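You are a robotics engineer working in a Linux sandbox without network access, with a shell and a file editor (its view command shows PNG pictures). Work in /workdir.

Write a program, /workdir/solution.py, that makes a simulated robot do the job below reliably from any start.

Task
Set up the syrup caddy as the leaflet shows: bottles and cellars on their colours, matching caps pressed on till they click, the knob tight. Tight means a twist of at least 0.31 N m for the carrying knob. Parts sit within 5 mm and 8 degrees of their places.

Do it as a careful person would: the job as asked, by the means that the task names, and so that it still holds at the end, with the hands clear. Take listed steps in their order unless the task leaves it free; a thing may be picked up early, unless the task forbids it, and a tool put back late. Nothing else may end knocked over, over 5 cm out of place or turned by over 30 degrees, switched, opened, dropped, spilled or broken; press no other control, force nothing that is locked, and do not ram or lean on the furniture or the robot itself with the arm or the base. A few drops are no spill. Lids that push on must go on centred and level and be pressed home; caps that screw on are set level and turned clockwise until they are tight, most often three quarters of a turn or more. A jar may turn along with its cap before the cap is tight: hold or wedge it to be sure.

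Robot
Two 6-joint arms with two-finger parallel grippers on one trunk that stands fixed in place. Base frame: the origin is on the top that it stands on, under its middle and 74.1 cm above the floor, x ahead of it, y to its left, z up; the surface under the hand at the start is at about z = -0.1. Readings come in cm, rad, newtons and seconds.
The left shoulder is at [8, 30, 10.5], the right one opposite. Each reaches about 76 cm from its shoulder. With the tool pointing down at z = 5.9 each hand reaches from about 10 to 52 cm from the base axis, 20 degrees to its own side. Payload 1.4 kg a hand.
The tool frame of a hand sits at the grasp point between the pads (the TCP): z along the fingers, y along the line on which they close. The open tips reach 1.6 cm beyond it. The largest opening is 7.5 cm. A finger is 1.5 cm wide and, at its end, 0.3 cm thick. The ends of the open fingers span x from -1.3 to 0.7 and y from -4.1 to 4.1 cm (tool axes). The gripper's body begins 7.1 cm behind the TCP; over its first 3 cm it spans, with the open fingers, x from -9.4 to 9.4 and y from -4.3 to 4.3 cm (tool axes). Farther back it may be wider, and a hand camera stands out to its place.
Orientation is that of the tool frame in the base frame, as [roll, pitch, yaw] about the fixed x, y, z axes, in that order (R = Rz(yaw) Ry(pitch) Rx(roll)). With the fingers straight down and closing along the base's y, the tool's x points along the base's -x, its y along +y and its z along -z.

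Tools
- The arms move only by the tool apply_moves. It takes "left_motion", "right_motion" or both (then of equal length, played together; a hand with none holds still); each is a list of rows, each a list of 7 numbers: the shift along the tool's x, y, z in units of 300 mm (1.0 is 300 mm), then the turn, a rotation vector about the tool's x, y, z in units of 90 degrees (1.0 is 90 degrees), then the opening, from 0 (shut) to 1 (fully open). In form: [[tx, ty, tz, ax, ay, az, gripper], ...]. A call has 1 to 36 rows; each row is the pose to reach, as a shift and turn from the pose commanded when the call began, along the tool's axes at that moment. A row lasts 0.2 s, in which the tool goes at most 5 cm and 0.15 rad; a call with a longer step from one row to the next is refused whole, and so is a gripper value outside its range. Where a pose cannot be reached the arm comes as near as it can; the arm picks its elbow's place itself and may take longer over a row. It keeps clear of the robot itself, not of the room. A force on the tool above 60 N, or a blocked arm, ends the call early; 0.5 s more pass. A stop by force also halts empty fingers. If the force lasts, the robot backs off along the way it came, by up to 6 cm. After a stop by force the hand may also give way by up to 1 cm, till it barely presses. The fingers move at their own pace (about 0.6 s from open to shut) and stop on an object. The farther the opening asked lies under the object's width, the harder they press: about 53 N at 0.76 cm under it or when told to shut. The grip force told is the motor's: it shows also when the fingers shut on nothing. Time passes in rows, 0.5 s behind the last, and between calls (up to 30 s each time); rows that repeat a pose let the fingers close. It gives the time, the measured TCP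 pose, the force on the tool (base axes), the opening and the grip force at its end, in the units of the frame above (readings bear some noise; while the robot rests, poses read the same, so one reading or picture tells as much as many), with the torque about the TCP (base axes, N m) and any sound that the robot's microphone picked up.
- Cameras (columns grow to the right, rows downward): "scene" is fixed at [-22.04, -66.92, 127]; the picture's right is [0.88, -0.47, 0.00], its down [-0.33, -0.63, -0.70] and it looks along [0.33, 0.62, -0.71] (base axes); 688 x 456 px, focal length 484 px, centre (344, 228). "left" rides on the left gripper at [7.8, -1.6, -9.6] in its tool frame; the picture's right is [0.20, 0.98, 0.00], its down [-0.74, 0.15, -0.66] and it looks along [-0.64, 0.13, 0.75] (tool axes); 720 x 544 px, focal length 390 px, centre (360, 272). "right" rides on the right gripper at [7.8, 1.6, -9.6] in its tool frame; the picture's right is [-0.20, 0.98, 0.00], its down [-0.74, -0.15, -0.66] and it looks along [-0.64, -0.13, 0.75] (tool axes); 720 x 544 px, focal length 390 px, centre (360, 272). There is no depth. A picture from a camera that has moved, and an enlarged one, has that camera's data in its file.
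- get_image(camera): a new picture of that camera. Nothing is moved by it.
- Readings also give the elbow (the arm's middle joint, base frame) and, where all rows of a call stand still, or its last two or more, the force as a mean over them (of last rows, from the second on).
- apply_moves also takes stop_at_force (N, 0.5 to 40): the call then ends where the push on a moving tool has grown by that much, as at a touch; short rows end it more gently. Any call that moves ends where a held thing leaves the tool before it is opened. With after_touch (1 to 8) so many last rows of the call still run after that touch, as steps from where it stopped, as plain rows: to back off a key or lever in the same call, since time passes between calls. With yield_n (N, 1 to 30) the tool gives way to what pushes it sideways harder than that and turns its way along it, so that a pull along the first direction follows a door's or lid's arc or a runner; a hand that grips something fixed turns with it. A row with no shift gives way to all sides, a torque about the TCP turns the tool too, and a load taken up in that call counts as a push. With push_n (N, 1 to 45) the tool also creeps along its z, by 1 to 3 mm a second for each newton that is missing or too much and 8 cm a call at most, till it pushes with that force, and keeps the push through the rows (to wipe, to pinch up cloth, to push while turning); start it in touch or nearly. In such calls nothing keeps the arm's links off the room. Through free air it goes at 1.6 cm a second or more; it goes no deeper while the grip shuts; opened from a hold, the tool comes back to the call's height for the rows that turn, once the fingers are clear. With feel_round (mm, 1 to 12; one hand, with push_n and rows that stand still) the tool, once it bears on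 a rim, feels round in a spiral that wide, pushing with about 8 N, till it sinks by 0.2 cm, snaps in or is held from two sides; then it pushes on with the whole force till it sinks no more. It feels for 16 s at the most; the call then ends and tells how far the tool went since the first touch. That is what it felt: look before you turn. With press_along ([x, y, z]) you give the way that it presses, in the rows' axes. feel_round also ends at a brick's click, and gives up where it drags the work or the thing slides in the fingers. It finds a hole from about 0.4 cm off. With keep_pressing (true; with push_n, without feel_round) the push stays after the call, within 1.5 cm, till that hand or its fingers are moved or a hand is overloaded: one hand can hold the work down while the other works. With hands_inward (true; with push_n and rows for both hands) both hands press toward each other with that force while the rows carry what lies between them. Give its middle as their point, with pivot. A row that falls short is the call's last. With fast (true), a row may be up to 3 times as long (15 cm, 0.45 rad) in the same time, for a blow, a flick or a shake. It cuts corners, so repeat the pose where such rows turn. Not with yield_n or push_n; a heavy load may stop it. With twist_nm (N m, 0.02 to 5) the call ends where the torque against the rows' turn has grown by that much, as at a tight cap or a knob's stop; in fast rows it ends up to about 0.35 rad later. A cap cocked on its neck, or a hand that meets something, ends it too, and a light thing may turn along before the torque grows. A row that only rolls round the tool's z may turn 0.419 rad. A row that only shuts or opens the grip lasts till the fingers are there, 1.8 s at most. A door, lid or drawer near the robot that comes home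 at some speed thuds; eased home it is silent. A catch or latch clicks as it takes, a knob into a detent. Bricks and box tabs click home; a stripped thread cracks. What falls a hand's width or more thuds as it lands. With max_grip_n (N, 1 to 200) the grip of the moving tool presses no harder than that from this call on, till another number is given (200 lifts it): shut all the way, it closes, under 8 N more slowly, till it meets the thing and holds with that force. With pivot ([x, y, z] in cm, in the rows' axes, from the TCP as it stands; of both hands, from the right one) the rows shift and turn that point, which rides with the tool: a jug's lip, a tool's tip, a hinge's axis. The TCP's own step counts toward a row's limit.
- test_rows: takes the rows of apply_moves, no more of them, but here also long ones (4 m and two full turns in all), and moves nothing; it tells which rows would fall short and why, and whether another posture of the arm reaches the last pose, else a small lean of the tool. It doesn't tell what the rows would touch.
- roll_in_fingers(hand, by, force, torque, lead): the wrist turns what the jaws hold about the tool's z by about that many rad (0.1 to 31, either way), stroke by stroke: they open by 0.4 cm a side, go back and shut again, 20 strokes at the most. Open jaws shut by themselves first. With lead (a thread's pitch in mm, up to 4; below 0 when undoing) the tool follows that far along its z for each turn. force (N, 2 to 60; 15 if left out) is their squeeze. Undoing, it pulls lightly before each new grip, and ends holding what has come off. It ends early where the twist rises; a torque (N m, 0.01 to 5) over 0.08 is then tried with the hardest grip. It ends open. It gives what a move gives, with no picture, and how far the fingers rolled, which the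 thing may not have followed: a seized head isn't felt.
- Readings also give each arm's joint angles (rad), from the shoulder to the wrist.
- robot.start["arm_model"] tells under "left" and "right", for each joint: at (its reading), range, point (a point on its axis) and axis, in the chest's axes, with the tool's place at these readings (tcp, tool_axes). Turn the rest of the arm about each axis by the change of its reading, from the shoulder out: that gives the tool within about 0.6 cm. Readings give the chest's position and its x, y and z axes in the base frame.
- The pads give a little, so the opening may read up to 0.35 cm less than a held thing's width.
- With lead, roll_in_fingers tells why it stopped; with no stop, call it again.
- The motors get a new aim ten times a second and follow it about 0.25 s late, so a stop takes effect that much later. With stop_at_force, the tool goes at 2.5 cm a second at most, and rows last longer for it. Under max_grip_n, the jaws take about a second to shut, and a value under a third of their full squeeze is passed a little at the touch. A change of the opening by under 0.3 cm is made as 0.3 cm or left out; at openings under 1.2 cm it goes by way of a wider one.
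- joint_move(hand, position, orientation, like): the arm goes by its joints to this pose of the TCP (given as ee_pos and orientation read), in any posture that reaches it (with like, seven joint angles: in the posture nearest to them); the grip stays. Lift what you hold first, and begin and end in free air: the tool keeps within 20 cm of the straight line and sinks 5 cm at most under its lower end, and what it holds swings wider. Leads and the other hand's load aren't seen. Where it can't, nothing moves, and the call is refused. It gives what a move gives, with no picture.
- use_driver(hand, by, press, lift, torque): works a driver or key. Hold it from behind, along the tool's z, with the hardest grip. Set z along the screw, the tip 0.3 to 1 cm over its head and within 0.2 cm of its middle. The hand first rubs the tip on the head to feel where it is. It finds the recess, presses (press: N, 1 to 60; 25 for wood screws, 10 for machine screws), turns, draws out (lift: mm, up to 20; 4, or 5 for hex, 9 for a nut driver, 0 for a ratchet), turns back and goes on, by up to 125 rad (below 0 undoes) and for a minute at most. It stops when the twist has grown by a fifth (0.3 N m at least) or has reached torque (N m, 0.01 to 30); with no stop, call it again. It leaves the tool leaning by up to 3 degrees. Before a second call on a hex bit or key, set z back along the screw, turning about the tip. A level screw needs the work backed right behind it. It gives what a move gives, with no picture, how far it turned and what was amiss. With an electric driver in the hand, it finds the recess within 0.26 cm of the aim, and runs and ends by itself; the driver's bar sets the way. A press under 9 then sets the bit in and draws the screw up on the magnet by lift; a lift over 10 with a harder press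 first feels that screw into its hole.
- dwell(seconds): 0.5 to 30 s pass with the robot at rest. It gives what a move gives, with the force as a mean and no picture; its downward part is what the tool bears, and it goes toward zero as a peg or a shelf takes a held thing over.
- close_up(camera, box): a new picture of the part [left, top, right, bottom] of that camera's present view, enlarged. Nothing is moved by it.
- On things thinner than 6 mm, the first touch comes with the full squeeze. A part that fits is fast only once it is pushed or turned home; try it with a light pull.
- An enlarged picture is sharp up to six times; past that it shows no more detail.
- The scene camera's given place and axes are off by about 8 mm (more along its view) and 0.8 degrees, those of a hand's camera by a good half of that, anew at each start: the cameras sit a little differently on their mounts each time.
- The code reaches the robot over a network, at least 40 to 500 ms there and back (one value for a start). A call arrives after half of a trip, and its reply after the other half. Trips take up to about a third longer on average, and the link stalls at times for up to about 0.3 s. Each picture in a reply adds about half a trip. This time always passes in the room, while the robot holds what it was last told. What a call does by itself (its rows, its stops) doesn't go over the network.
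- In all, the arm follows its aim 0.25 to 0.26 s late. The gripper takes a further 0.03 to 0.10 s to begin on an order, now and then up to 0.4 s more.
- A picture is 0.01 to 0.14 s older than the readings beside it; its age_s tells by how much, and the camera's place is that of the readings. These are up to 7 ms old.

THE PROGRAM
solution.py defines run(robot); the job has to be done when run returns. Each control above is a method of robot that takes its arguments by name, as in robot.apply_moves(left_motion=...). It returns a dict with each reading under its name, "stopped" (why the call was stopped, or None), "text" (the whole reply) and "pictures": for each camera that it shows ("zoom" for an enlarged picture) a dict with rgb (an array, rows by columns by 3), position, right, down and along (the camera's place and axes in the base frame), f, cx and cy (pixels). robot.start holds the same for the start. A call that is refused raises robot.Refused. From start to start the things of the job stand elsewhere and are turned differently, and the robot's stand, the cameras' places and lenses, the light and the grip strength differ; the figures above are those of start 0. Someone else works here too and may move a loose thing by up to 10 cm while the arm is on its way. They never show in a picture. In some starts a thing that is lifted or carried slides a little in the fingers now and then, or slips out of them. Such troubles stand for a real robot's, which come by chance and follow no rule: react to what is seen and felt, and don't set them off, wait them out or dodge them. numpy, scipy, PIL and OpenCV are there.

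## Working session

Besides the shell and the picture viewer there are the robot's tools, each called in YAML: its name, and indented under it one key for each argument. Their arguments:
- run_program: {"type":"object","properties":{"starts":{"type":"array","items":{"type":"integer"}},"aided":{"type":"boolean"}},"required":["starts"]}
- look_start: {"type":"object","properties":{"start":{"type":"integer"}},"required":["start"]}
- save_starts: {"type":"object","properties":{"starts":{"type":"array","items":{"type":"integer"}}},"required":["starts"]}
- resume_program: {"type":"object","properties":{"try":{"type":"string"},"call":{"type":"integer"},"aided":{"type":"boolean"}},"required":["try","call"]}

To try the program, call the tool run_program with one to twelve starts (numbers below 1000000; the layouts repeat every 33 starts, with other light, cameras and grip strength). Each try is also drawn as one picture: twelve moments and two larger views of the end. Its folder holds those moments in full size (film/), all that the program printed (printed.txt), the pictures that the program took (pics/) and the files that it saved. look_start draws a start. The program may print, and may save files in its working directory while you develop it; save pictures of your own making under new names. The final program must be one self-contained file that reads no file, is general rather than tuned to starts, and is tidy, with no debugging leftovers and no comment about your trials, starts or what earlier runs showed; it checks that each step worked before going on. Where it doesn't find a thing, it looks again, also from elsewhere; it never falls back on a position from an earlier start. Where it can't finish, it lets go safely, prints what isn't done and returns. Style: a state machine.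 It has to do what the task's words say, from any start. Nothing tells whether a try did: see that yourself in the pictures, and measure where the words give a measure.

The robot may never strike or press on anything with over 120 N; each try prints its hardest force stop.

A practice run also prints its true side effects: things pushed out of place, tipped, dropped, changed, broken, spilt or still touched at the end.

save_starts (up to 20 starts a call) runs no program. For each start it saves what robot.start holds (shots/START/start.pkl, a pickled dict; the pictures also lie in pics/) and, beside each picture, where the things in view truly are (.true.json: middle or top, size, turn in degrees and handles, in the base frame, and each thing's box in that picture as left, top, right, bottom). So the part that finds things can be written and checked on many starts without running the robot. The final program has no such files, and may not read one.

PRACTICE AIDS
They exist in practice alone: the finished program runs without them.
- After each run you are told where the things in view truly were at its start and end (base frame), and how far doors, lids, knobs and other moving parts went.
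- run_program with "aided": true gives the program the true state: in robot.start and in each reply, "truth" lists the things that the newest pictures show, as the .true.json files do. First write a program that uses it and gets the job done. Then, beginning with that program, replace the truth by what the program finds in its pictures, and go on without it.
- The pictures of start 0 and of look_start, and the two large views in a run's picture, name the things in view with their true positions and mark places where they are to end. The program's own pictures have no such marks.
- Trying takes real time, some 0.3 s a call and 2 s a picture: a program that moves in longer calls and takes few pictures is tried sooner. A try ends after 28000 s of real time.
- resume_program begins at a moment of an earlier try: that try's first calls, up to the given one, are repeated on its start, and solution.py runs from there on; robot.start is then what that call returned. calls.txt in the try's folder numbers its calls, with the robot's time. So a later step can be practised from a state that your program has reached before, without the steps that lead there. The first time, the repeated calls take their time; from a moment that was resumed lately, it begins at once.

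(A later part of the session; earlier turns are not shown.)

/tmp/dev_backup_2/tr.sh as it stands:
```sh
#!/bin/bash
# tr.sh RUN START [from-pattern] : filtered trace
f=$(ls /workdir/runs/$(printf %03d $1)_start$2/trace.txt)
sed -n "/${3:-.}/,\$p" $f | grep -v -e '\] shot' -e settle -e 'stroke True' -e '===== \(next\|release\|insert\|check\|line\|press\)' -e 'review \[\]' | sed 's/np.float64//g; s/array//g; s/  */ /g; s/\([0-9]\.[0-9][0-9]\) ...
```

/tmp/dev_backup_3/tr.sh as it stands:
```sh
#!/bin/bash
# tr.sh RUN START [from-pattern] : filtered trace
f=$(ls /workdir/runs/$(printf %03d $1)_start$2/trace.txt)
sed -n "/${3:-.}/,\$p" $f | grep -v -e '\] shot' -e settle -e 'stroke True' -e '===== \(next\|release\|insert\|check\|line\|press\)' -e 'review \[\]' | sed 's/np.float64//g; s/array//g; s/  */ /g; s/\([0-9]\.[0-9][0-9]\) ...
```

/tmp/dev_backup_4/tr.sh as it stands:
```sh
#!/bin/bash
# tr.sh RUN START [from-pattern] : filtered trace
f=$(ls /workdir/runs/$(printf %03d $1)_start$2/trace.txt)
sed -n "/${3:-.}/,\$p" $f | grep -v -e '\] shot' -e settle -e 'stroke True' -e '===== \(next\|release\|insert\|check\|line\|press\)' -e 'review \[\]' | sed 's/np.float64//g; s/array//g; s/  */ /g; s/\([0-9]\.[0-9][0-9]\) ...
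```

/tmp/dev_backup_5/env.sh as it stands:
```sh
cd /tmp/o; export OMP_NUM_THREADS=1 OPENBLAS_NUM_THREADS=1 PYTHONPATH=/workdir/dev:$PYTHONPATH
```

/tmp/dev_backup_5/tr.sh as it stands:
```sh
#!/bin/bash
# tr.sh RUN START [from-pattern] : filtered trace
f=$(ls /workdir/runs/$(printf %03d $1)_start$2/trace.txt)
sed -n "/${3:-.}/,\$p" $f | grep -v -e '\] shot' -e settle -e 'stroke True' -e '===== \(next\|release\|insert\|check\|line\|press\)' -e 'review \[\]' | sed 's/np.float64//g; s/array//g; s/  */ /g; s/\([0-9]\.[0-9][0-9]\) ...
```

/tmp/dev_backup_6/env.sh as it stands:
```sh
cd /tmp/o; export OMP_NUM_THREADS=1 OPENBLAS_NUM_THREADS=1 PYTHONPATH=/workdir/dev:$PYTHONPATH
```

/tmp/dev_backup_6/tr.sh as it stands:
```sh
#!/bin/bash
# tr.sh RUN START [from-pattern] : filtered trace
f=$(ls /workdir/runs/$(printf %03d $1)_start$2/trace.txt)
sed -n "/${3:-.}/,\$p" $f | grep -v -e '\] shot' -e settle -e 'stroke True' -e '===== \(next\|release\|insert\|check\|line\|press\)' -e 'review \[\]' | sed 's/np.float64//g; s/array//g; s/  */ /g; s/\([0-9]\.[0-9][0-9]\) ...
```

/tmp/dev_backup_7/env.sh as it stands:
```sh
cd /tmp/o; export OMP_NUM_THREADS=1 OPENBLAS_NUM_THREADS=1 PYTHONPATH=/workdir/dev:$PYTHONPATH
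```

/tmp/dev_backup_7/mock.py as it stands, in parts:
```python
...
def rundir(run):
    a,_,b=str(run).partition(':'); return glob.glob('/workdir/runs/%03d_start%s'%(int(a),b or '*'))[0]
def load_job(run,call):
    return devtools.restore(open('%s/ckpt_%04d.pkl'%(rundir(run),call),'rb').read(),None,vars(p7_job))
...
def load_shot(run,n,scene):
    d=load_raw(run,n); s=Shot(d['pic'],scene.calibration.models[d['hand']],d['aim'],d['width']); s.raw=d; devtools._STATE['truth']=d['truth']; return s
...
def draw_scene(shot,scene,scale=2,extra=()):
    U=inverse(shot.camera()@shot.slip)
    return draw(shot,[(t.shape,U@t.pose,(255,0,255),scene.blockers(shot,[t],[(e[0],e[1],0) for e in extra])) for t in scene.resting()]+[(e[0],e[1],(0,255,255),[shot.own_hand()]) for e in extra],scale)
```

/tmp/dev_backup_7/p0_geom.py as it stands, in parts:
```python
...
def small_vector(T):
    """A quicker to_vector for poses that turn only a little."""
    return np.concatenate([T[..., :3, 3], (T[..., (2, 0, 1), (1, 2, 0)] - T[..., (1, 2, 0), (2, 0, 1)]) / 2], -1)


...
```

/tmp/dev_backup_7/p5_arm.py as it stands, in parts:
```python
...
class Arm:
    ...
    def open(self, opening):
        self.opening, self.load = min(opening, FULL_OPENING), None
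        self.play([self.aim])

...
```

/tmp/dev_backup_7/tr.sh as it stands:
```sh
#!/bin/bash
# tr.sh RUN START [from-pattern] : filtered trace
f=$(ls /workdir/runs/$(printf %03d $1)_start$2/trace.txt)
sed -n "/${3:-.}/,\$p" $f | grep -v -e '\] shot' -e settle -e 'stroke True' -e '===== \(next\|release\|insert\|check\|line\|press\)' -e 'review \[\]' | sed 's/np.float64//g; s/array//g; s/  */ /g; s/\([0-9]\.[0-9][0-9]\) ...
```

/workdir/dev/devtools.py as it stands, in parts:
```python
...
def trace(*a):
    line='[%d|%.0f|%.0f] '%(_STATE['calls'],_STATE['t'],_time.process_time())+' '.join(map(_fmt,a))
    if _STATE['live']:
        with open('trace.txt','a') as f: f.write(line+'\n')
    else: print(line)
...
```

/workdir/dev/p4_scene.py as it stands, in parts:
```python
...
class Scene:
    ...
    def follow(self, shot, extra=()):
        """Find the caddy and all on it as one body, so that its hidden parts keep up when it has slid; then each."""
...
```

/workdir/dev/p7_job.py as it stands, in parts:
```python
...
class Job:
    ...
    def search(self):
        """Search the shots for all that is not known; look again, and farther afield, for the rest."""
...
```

```bash
cd /workdir; dev/tr.sh 38 114 | cut -c1-220 | head -30; cd dev; python build.py dev resume 37:117 616
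```

```text
[75|203|0] ===== survey short spacer
[75|203|0] memory 85.79
[75|203|0] toppled short spacer []
[84|229|4] find short spacer [(0.1, [53.2, -4.0]), (0.0, [35.9, -24.5]), (0.0, [53.6, -9.0]), (0.14, [53.3, -7.1]), (0.08, [56.3, -6.8]), (0.1, [59.3, -8.4]), (0.16, [53.9, 7.3]), (0.0, [58.0, 4.2]), 
[84|229|5] over short spacer [(0.65, [-0.1, -0.0, 0.3], 1), (0.61, [-0.0, -0.0, -0.0], 0), (0.59, [-0.3, -0.2, 0.6], 1), (0.41, [-0.1, -0.4, 1.1], 2)]
[84|229|5] at short spacer [ 36.23 5.61 1.07 -78.6 ] [ 36.2 5.7 0.9 -126. 0. ]
[85|229|6] follow (334, 1.12, ([-0.01, -0.02, 0.01, -0.05, 0.03, 0.02])) (334, 1.13, ([-0.02, -0.03, 0.03, -0.09, 0.07, 0.03]))
[85|229|6] check (53, 0.69, 0) [ 0. 0.01 -0.13] 0.67 [ 36.2 5.7 0.9 -126. 0. ] [ 36.21 5.75 -0.3 -79. 0. ]
[85|229|6] ===== pick guide plate
[85|229|7] grasp right rank 0 score -0.69 tilt 24 take -0.01 set -0.43 slide 2.6 False
[88|240|7] hover (168, 0.90) [-0.04 -0.02 0.01 -0. -0. -0. ]
[90|242|7] hover (211, 0.93) [-0. -0.01 -0. -0. 0. 0. ]
[93|247|7] gripped 2.48 2.60 29.30 [-0.07 -0.03 -0.3 ]
[96|253|8] in hand (218, 0.85, ([-0.01, -0.04, -0.01, -0.01, 0.26, -0.03])) (217, 0.85, ([-0. , -0.04, -0.01, -0.01, 0.26, -0.03])) [ 36.5 5.6 15. -79. 0. ]
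[96|253|8] follow (106, 1.03, ([-0.02, -0. , 0.01, -0.01, 0.03, 0.03])) (102, 1.03, ([-0.02, -0.01, 0.02, -0.04, 0.06, 0.07]))
[99|257|8] in hand (217, 0.83, ([-0. , 0. , -0. , 0.03, 0.02, -0.02])) (217, 0.82, ([-0. , 0. , -0. , 0.03, 0.03, -0.02])) [ 35.9 5.9 15.2 -78. 0. ]
[99|257|8] follow (102, 0.92, ([ 0.14, 0.08, 0.06, 0.02, 0. , -0.13])) (103, 1.03, ([ 0.15, 0.11, 0.04, -0.01, 0. , -0.23]))
[103|264|8] peck 0 [0. 0.] [-0.01 0.04 0.16] [-0.15 0.01 -0.67] [2. 3.3 0.8]
[104|266|8] down 2.60 [0.05 0.01 2.53] [1.5 2.7 0.5]
[107|269|9] follow (182, 1.09, ([ 0.1 , 0.09, 0. , -0.02, 0.15, -0.18])) (184, 1.09, ([ 0.1 , 0.12, -0.03, -0.03, 0.12, -0.25]))
[107|269|9] check (117, 0.87, 0) [-0.02 0.01 -0.01] 0.35 [ 36.2 5.7 3.5 -79. 0. ] [ 36.21 5.75 -0.3 -79. 0. ]
[107|269|9] ===== pick black cellar
try 037_start117 call 616
2409 lines
```

resume_program:
  try: "037_start117"
  call: 616
  aided: true

```text
start 117: the program ran to its end; ended at 1301 s after 48 calls; force stops 0; side effects: none; picture: runs/039_start117/film.png
truly, at the start (base frame, cm): syrup caddy base middle [23.0, -23.2, 7.1], turned -113.0 degrees; maple syrup bottle middle [44.7, -10.9, 5.0], turned -103.0 degrees; cherry syrup bottle middle [47.9, 2.7, 5.0], turned -103.0 degrees; blueberry syrup bottle middle [46.3, -4.1, 5.0], turned -103.0 degrees; apple syrup bottle middle [40.9, 0.7, 5.0], turned -103.0 degrees; small salt cellar middle [29.5, 6.2, 3.9], turned 31.0 degrees; small pepper cellar middle [28.7, -3.3, 3.9], turned -136.0 degrees; guide plate middle [32.8, -50.7, 2.7], turned -104.0 degrees; short spacer middle [23.3, -42.6, 1.5], turned 11.0 degrees; long spacer middle [18.0, -56.3, 3.3], turned -151.0 degrees; hotcake sign middle [14.9, -50.9, 4.0],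 turned -104.0 degrees; yellow pour cap middle [36.2, 5.4, 1.9], turned -103.0 degrees; red pour cap middle [33.0, -8.2, 1.9], turned -103.0 degrees; blue pour cap middle [34.6, -1.4, 1.9], turned -103.0 degrees; green pour cap middle [39.5, -6.6, 1.9], turned -103.0 degrees; carrying knob middle [17.2, -40.8, 2.2], turned 138.0 degrees
truly, at the end (base frame, cm): syrup caddy base middle [22.6, -23.1, 7.1], turned -115.0 degrees; maple syrup bottle middle [21.6, -16.3, 5.8], turned -23.0 degrees; cherry syrup bottle middle [16.7, -27.0, 5.8], turned -83.0 degrees; blueberry syrup bottle middle [27.2, -18.5, 5.8], turned -137.0 degrees; apple syrup bottle middle [22.4, -29.4, 5.8], turned 114.0 degrees; small pepper cellar middle [25.3, -24.4, 4.7], turned 103.0 degrees; guide plate middle [21.8, -22.7, 5.2], turned -115.0 degrees; long spacer middle [21.9, -22.8, 9.9], turned -71.0 degrees; hotcake sign middle [28.7, -26.0, 4.8], turned 65.0 degrees; yellow pour cap middle [21.6, -16.3, 11.1], turned -30.0 degrees; red pour cap middle [16.7, -27.0, 11.1], turned 30.0 degrees; green pour cap middle [22.4, -29.4, 11.1], turned 179.0 degrees; carrying knob middle [21.8, -22.7, 14.9], turned -123.0 degrees; brown drying tray middle [26.2, -49.1, 0.6], turned -104.0 degrees; red napkin middle [39.4, 25.4, 1.3], its own corners [[36.5, 29.1, -0.1], [30.6, 21.6, 1.2], [34.2, 11.9, 0.0], [52.5, 30.2, -0.1]], 37% lying open; teal t-shirt middle [12.9, -72.3, 2.0], its own corners (two of the hem, then the upper outer ends) [[11.8, -66.8, 0.1], [13.4, -72.8, 0.0], [6.1, -74.0, -0.1], [25.1, -70.8, 0.0]], the middle of its top edge [15.2, -77.5, 0.0], 22% lying open
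check: the sign is not on its seat
The caddy is set up.
```

```bash
cd /workdir; dev/tr.sh 39 117 | grep -v follow | cut -c1-200 | head -30; cd dev; python build.py dev resume 37:118 637
```

```text
[617|1196|2] check (64, 0.46, 0) [0. 0. 0.] 0.00 [ 28.8 -26. 1. 65. 16. ] [ 21.87 -22.76 -0.2 -115. 0. ]
[617|1196|2] review [('sign', 64, 0.47)] 436 0.80
[620|1205|3] check (81, 0.10, 8) [0. 0. 0.] 0.00 [ 28.8 -26. 1. 65. 16. ] [ 21.87 -22.76 -0.2 -115. 0. ]
[620|1205|3] review [('sign', 81, 0.1), ('black cellar', 97, 0.57)] 408 0.62
[623|1215|5] check (76, 0.12, 8) [0. 0. 0.] 0.00 [ 28.8 -26. 1. 65. 16. ] [ 21.87 -22.76 -0.2 -115. 0. ]
[623|1215|5] review [('sign', 76, 0.13)] 362 0.58
[625|1222|6] check (54, 0.14, 8) [0. 0. 0.] 0.00 [ 28.8 -26. 1. 65. 16. ] [ 21.87 -22.76 -0.2 -115. 0. ]
[625|1222|6] review [('sign', 54, 0.15)] 195 0.65
[627|1225|7] check (45, 0.15, 6) [0. 0. 0.] 0.00 [ 28.8 -26. 1. 65. 16. ] [ 21.87 -22.76 -0.2 -115. 0. ]
[627|1225|7] review [('sign', 45, 0.16)] 290 0.69
[627|1225|7] TROUBLE check the sign is not on its seat [ 28.8 -26. 1. 65. 16. ]
[627|1225|7] ===== recover sign
[629|1229|7] ===== survey sign
[629|1229|7] memory 244.47
[629|1229|9] find sign [(0.0, [24.3, -7.9]), (0.1, [42.7, -38.2]), (0.11, [42.1, -40.2]), (0.0, [13.3, -44.8]), (0.29, [24.6, -6.4]), (0.0, [13.8, -28.4]), (0.0, [11.6, -27.9]), (0.0, [14.8, -45.1]), 
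[629|1229|14] over sign [(0.82, [0.5, 0.1, 0.8], 12), (0.76, [0.7, -0.1, 1.2], 16), (0.76, [0.7, 0.0, 0.8], 15), (0.76, [0.5, -0.0, 1.1], 12)]
[629|1229|15] renewed sign [0.5 0.25 0.1 ] 0.87
[629|1229|15] renewed sign [-0.31 -0.15 -0.04] 0.94
[629|1229|15] at sign [ 28.52 -26.94 1.96 -114.95] [ 28.8 -26. 1. 65. 16. ]
[629|1229|15] at short spacer [ 21.9 -22.66 1.22 -113.35] [ 21.7 -22.7 1. 49. 0. ]
[629|1229|15] ===== pick sign
[629|1229|15] grasp right rank 1 score -1.71 tilt 20 take -0.48 set -0.55 slide 0.0 False
[631|1241|16] hover (67, 0.91) [-0.01 -0.02 -0.01 0. 0. -0. ]
[634|1247|16] gripped 0.32 0.40 32.20 [-0.04 0.06 -0.16]
[637|1251|16] in hand (42, 0.86, ([-0.06, 0.06, 0.05, -0.04, 0.14, -0.15])) (42, 0.88, ([-0.11, 0.05, 0.11, -0.13, 0.35, -0.17])) [ 28.8 -25.9 3.5 65. 1. ]
[639|1253|17] in hand (42, 0.83, ([-0.04, -0.01, 0.04, -0.03, 0.14, -0.13])) (41, 0.88, ([-0.09, -0.02, 0.1 , -0.09, 0.35, -0.18])) [ 28.8 -26. 3.6 65. 0. ]
[639|1253|18] corner -1 1.48 1.66
[643|1261|18] peck 0 [0. 0.] [-0.05 -0.1 0.27] [-0.08 0.07 -0.12] [1. 0. 3.8]
[647|1267|18] peck 1 [-0.05 0.04] [ 0.01 -0.02 0.37] [-0.07 0.08 -0.15] [0. 0. 6.]
[651|1274|18] peck 2 [ 0.01 -0.09] [-0.04 -0.09 0.43] [ 0.03 -0.1 -0.15] [0. 0.2 6. ]
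try 037_start118 call 637
2409 lines
```

resume_program:
  try: "037_start118"
  call: 637
  aided: true

```text
start 118: the program ran to its end; ended at 1590 s after 58 calls; force stops 0; side effects: none; picture: runs/040_start118/film.png
truly, at the start (base frame, cm): syrup caddy base middle [36.6, -2.2, 6.4], turned 178.0 degrees; maple syrup bottle middle [48.3, 14.2, 4.3], turned -96.0 degrees; cherry syrup bottle middle [49.8, 28.2, 4.3], turned -96.0 degrees; blueberry syrup bottle middle [49.1, 21.2, 4.3], turned -96.0 degrees; apple syrup bottle middle [43.2, 25.3, 4.3], turned -96.0 degrees; small salt cellar middle [30.0, 24.6, 3.2], turned 92.0 degrees; small pepper cellar middle [28.6, 15.5, 3.2], turned 29.0 degrees; guide plate middle [41.7, -27.3, 2.0], turned -96.0 degrees; hotcake sign middle [24.0, -29.9, 3.3], turned -96.0 degrees; yellow pour cap middle [36.4, 30.6, 1.2], turned 165.0 degrees; red pour cap middle [39.4, 13.0, 1.2], turned 79.0 degrees; blue pour cap middle [37.1, 22.5, 1.2], turned -96.0 degrees; green pour cap middle [42.7, 17.9, 1.2], turned -96.0 degrees; carrying knob middle [27.7, -33.4, 1.5], turned 173.0 degrees; brown drying tray middle [34.9, -26.6, -0.1], turned -96.0 degrees; grey drying tray middle [40.1, 22.2, -0.3], turned -96.0 degrees
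truly, at the end (base frame, cm): syrup caddy base middle [36.6, -2.3, 6.4], turned 178.0 degrees; maple syrup bottle middle [42.6, 1.2, 5.1], turned 117.0 degrees; cherry syrup bottle middle [30.7, 2.1, 5.1], turned -136.0 degrees; blueberry syrup bottle middle [42.3, -5.0, 5.1], turned -99.0 degrees; apple syrup bottle middle [30.5, -4.2, 5.1], turned 140.0 degrees; small salt cellar middle [36.7, 2.7, 4.0], turned 21.0 degrees; small pepper cellar middle [36.4, -5.6, 4.0], turned 50.0 degrees; guide plate middle [36.6, -1.5, 4.5], turned -3.0 degrees; long spacer middle [36.6, -1.5, 9.1], turned -177.0 degrees; hotcake sign middle [36.4, -9.2, 4.1], turned 178.0 degrees; yellow pour cap middle [42.6, 1.2, 10.4], turned -132.0 degrees; red pour cap middle [30.7, 2.1, 10.4], turned 113.0 degrees; blue pour cap middle [42.3, -5.0, 10.4], turned -128.0 degrees; green pour cap middle [30.5, -4.2, 10.4], turned 170.0 degrees; carrying knob middle [36.7, -1.5, 14.1], turned -112.0 degrees; teal t-shirt middle [24.3, -50.8, 1.3], its own corners (two of the hem, then the upper outer ends) [[22.5, -45.5, -0.6], [24.9, -51.2, -0.7], [17.8, -53.4, -0.8], [36.2, -47.6, -0.7]], the middle of its top edge [27.3, -55.7, -0.7], 22% lying open
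check: the sign is not on its seat
check: the caddy is not where it was
The caddy is set up.
```

```bash
cd /workdir; dev/tr.sh 40 118 | grep -v -e follow -e ' at ' | cut -c1-200 | head -60; cat /tmp/o/t4.txt | cut -c1-200
```

```text
[638|1409|3] check (65, 0.72, 0) [-0.38 -0.03 0.05] 0.98 [ 36.1 -9. 1.7 178. 0. ] [ 36.63 -1.5 -0.9 178. 0. ]
[640|1416|4] check (84, 0.0, 8) [-0.38 -0.05 0.05] 0.99 [ 36.1 -9. 1.7 178. 0. ] [ 36.63 -1.5 -0.9 178. 0. ]
[640|1416|4] review [('red cap', 67, 0.57), ('green cap', 46, 0.52), ('sign', 84, 0.0), ('long spacer', 39, 0.44)] 399 0.50
[642|1422|6] check (70, 0.0, 8) [-0.39 -0.05 0.05] 0.97 [ 36.1 -9. 1.7 178. 0. ] [ 36.63 -1.5 -0.9 178. 0. ]
[642|1422|6] review [('green bottle', 47, 0.47), ('sign', 70, 0.0), ('black cellar', 87, 0.52)] 560 0.62
[644|1428|7] check (81, 0.0, 8) [-0.38 -0.04 0.06] 1.00 [ 36.1 -9. 1.7 178. 0. ] [ 36.63 -1.5 -0.9 178. 0. ]
[644|1428|7] review [('red cap', 39, 0.46), ('blue cap', 73, 0.44), ('sign', 81, 0.0), ('black cellar', 61, 0.39)] 460 0.51
[647|1437|8] check (81, 0.0, 8) [-0.41 -0.08 0.06] 0.99 [ 36.1 -9. 1.7 178. 0. ] [ 36.63 -1.5 -0.9 178. 0. ]
[647|1437|8] review [('green bottle', 48, 0.51), ('sign', 81, 0.0), ('black cellar', 64, 0.39)] 278 0.40
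[647|1437|8] TROUBLE check the sign is not on its seat [ 36.1 -9. 1.7 178. 0. ]
[647|1437|8] ===== recover sign
[649|1441|8] ===== survey sign
[649|1441|8] memory 227.79
[649|1441|10] find sign [(0.0, [50.2, 0.8]), (0.0, [51.7, 1.2]), (0.0, [48.6, 0.6]), (0.0, [53.2, 1.5]), (0.26, [49.1, -20.7]), (0.27, [49.3, -19.2]), (0.12, [51.5, -25.8]), (0.16, [48.8, -23.7]), (0.
[649|1441|16] over sign [(0.84, [0.3, 0.1, 1.4], 0), (0.79, [0.2, -0.1, 1.4], 0), (0.74, [0.1, -0.1, 1.4], 2), (0.67, [-0.1, 0.0, 1.5], 2)]
[649|1441|17] renewed sign [0.44 0.43 0.02] 0.79
[649|1441|17] renewed sign [-0.53 -0.31 0.07] 0.93
[649|1441|17] ===== pick sign
[649|1441|17] grasp left rank 0 score -1.04 tilt 20 take -0.39 set -0.47 slide 0.0 False
[652|1460|18] hover (81, 0.75) [-0.03 -0.03 -0.09 0. 0. -0. ]
[656|1469|18] gripped 0.33 0.40 31.50 [-0.15 -0.15 0.29]
[659|1473|19] in hand (41, 0.95, ([ 0.12, -0.08, 0.1 , -0.06, 0.03, -0.67])) (41, 0.95, ([ 0.01, -0.11, 0.21, 0.44, 0.66, 0.81])) [ 36.1 -9.2 2.3 177. 0. ]
[659|1473|20] review [('yellow cap', 34, 0.59)] 365 0.76
[662|1478|20] in hand (41, 0.83, ([ 0.01, -0.06, -0.01, 0.37, -0.03, 1.33])) (41, 0.83, ([ 0.01, -0.06, -0.02, 0.39, -0.04, 1.32])) [ 36.3 -9.3 2.7 176. 0. ]
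[662|1478|20] review [('yellow cap', 39, 0.59)] 372 0.75
[662|1478|21] corner 1 1.69 -5.65
[666|1488|21] peck 0 [0. 0.] [-0.05 -0.21 0.78] [-0.03 0.06 -0.76] [ 0.5 -0.7 1.5]
[667|1491|21] stood [ 0.14 0.1 -0.64] [-1.7 2.1 -1.1]
[668|1492|21] down 0.00 [0.15 0.09 0.07] [ 0.6 -0.8 -0.2]
[671|1495|22] check (81, 0.85, 0) [-0.02 0. 0.02] 0.51 [ 36.4 -9.2 0.3 178. 0. ] [ 36.63 -1.5 -0.9 178. 0. ]
[673|1500|22] renewed sign [0.56 0.43 0.01] 0.76
[673|1500|23] check (84, 0.76, 8) [0.48 0.41 0.05] 0.35 [ 36.4 -9.2 0.3 178. 0. ] [ 36.63 -1.5 -0.9 178. 0. ]
[675|1507|24] check (81, 0.06, 8) [0.47 0.41 0.05] 0.35 [ 36.4 -9.2 0.3 178. 0. ] [ 36.63 -1.5 -0.9 178. 0. ]
[675|1507|24] review [('sign', 81, 0.06)] 240 0.62
[677|1512|24] check (57, 0.0, 8) [0.47 0.41 0.05] 0.35 [ 36.4 -9.2 0.3 178. 0. ] [ 36.63 -1.5 -0.9 178. 0. ]
[677|1512|24] review [('sign', 57, 0.0)] 57 0.00
[677|1512|24] TROUBLE check the caddy is not where it was [ 36.4 -9.2 0.3 178. 0. ]
[677|1512|24] ===== recover sign
[679|1516|24] ===== survey sign
[679|1516|24] memory 295.03
[679|1516|24] toppled sign []
[693|1566|39] find caddy [(0.82, [36.8, -1.3])]
[693|1566|39] assembly [36.8 -1.26] 177.78 [ 36.63 -1.5 -0.9 178. 0. ]
[693|1566|45] find sign [(0.0, [52.4, -0.4]), (0.0, [52.2, -2.1]), (0.08, [55.0, -0.4]), (0.0, [53.9, -1.7]), (0.0, [50.2, -15.2]), (0.0, [53.2, -3.6]), (0.0, [52.5, 1.2]), (0.16, [57.9, -36.6]), (0.0
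[693|1566|49] over sign [(0.88, [0.0, 0.2, 0.1], 0), (0.86, [0.2, 0.3, 0.3], 0), (0.85, [-0.0, 0.2, 0.1], 1), (0.85, [0.2, 0.3, 0.7], 1)]
[694|1566|51] check (81, 0.96, 8) [-0.05 0.17 -0.09] 0.18 [ 36.4 -9.2 0.3 178. 0. ] [ 36.63 -1.5 -0.9 178. 0. ]
[694|1566|51] review [('green cap', 60, 0.58)] 389 0.73
[694|1566|51] ===== finish None
[695|1590|51] ===== report None
[695|1590|51] memory 324.64
0 33s/10s 
1 30s/7s 
2 28s/6s shsp:L12/1.4s6
3 30s/5s shsp:R'28/2.2s6
4 40s/7s shsp:R'12/1.5s6
5 34s/7s reca:L'0/1.3
6 29s/10s losp:L48/1.5
7 42s/7s 
8 33s/10s 
9 32s/7s shsp:R'20/1.7s6
10 35s/5s shsp:R'12/2.3s6
11 32s/6s 
12 30s/6s shsp:L44/1.8s4
13 37s/7s shsp:R'16/1.6s6
14 45s/8s whce:L8/4.0RELAY whce:R16/2.5 yebo:R'48/1.5 reca:L'20/1.4 yeca:L28/1.7
15 34s/8s si:R'36/1.9
16 25s/6s 
17 33s/7s 
18 36s/10s reca:R'12/1.9
19 28s/7s blbo:L'24/1.7
```

```bash
cd /workdir; sed -n '/671|/,/679|/p' runs/040_start118/trace.txt | cut -c1-220 | head -20; . dev/env.sh; cat > /tmp/o/sg2.py <<'E'
from mock import *
import re,sys
run=sys.argv[1]; L=open(rundir(run)+'/trace.txt').read().split('\n')
k=[i for i,l in enumerate(L) if '===== check sign' in l][int(sys.argv[2])]
call=int(L[k][1:].split('|')[0]); j=next(j for j in range(k+1,len(L)) if '=====' in L[j]); shots=[int(re.search(r'shot (\d+)',l).group(1)) for l in L[k:j] if '] shot' in l]
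job,label=load_job(run,call); sc=job.scene; ims=[]
for n in shots:
    s=load_shot(run,n,sc); f=sc.follow(s); print([(t.name,x.seen,round(x.quality,2)) for t,x in f.items()],small_vector(s.slip)); ims.append(draw_scene(s,sc,1))
while len(ims)%2: ims.append(0*ims[0])
cv2.imwrite('/workdir/pics/m.png',np.vstack([np.hstack(ims[i:i+2]) for i in range(0,len(ims),2)]))
E
python /tmp/o/sg2.py 40:118 1 | cut -c1-300
```

```text
[671|1495|21] shot 122 left
[671|1495|21] follow (580, 0.88, array([-0.05, -0.05, -0.02,  0.04, -0.02,  0.04])) (580, 0.9, array([-0.06, -0.05, -0.02,  0.03, -0.01,  0.02]))
[671|1495|22] check (81, 0.8518518518518519, 0) [-0.02  0.    0.02] 0.51 [ 36.4  -9.2   0.3 178.    0. ] [ 36.63  -1.5   -0.9  178.     0.  ]
[671|1495|22] review [] 441 0.83
[673|1500|22] shot 123 left
[673|1500|22] follow (448, 0.63, array([ 0.07, -0.02, -0.01, -0.16, -0.12, -0.04])) (443, 0.65, array([ 0.14,  0.11,  0.  , -0.17, -0.13,  0.05]))
[673|1500|22] renewed sign [0.56 0.43 0.01] 0.76
[673|1500|23] check (84, 0.7619047619047619, 8) [0.48 0.41 0.05] 0.35 [ 36.4  -9.2   0.3 178.    0. ] [ 36.63  -1.5   -0.9  178.     0.  ]
[673|1500|23] review [] 281 0.74
[675|1507|23] shot 124 left
[675|1507|23] follow (257, 0.67, array([-0.08, -0.1 ,  0.03, -0.18, -0.04,  0.11])) (258, 0.7, array([-0.08, -0.12,  0.03, -0.25, -0.03,  0.19]))
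[675|1507|24] check (81, 0.06172839506172839, 8) [0.47 0.41 0.05] 0.35 [ 36.4  -9.2   0.3 178.    0. ] [ 36.63  -1.5   -0.9  178.     0.  ]
[675|1507|24] review [('sign', 81, 0.06)] 240 0.62
[677|1512|24] shot 125 left
[677|1512|24] follow (107, 0.0, array([-0.03, -0.02, -0.02,  0.11, -0.22,  0.04])) (73, 0.89, array([-0.62, -0.58, -0.03,  0.05,  0.08,  0.66]))
[677|1512|24] check (57, 0.0, 8) [0.47 0.41 0.05] 0.35 [ 36.4  -9.2   0.3 178.    0. ] [ 36.63  -1.5   -0.9  178.     0.  ]
[677|1512|24] review [('sign', 57, 0.0)] 57 0.00
[677|1512|24] TROUBLE check the caddy is not where it was [ 36.4  -9.2   0.3 178.    0. ]
[677|1512|24] ===== recover sign
[679|1516|24] ===== survey sign
[670|1495|1] follow (580, 0.88, array([-0.05, -0.05, -0.02,  0.04, -0.02,  0.04])) (580, 0.9, array([-0.06, -0.05, -0.02,  0.03, -0.01,  0.02]))
[('yellow cap', 36, np.float64(0.67)), ('green cap', 74, np.float64(0.76)), ('blue bottle', 28, np.float64(0.87)), ('knob', 77, np.float64(0.77)), ('sign', 81, np.float64(0.85)), ('black cellar', 111, np.float64(0.9)), ('white cellar', 34, np.float64(1.03))] [-0.02 -0.   -0.03  0.    0.    0.  ]
[670|1495|3] follow (448, 0.63, array([ 0.07, -0.02, -0.01, -0.16, -0.12, -0.04])) (443, 0.65, array([ 0.14,  0.11,  0.  , -0.17, -0.13,  0.05]))
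[670|1495|3] renewed sign [0.56 0.43 0.01] 0.76
[('red cap', 38, np.float64(0.66)), ('green cap', 73, np.float64(0.63)), ('green bottle', 31, np.float64(0.9)), ('sign', 84, np.float64(0.76)), ('black cellar', 55, np.float64(0.82))] [-0.01 -0.    0.04  0.   -0.   -0.  ]
[670|1495|4] follow (257, 0.67, array([-0.08, -0.1 ,  0.03, -0.18, -0.04,  0.11])) (258, 0.7, array([-0.08, -0.12,  0.03, -0.25, -0.03,  0.19]))
[('green cap', 32, np.float64(0.81)), ('knob', 65, np.float64(0.86)), ('sign', 81, np.float64(0.06)), ('black cellar', 62, np.float64(0.99))] [-0.06  0.01  0.   -0.   -0.   -0.  ]
[670|1495|5] follow (107, 0.0, array([-0.03, -0.02, -0.02,  0.11, -0.22,  0.04])) (73, 0.89, array([-0.62, -0.58, -0.03,  0.05,  0.08,  0.66]))
[('sign', 57, np.float64(0.0))] [0. 0. 0. 0. 0. 0.]
```

View /workdir/pics/m.png

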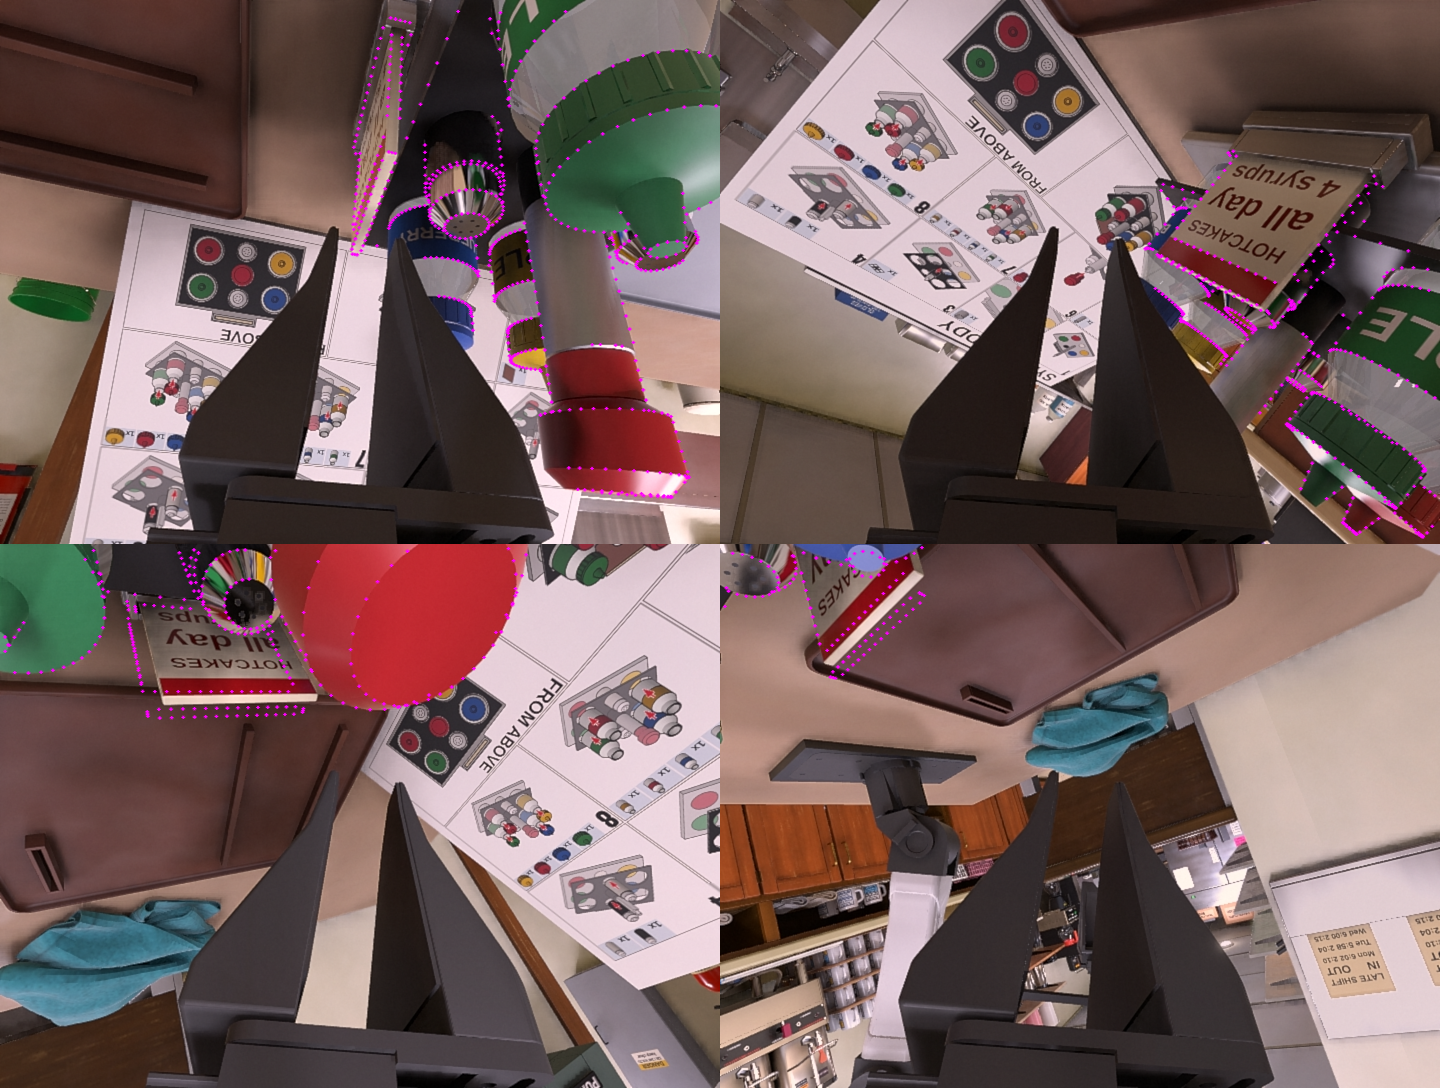

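```bash
cd /workdir/dev; python build.py dev; df -h /workdir | tail -1; du -sh /workdir/runs
```

```text
2408 lines
/dev/vda        252G   18G   64G  22% /
16G	/workdir/runs
```

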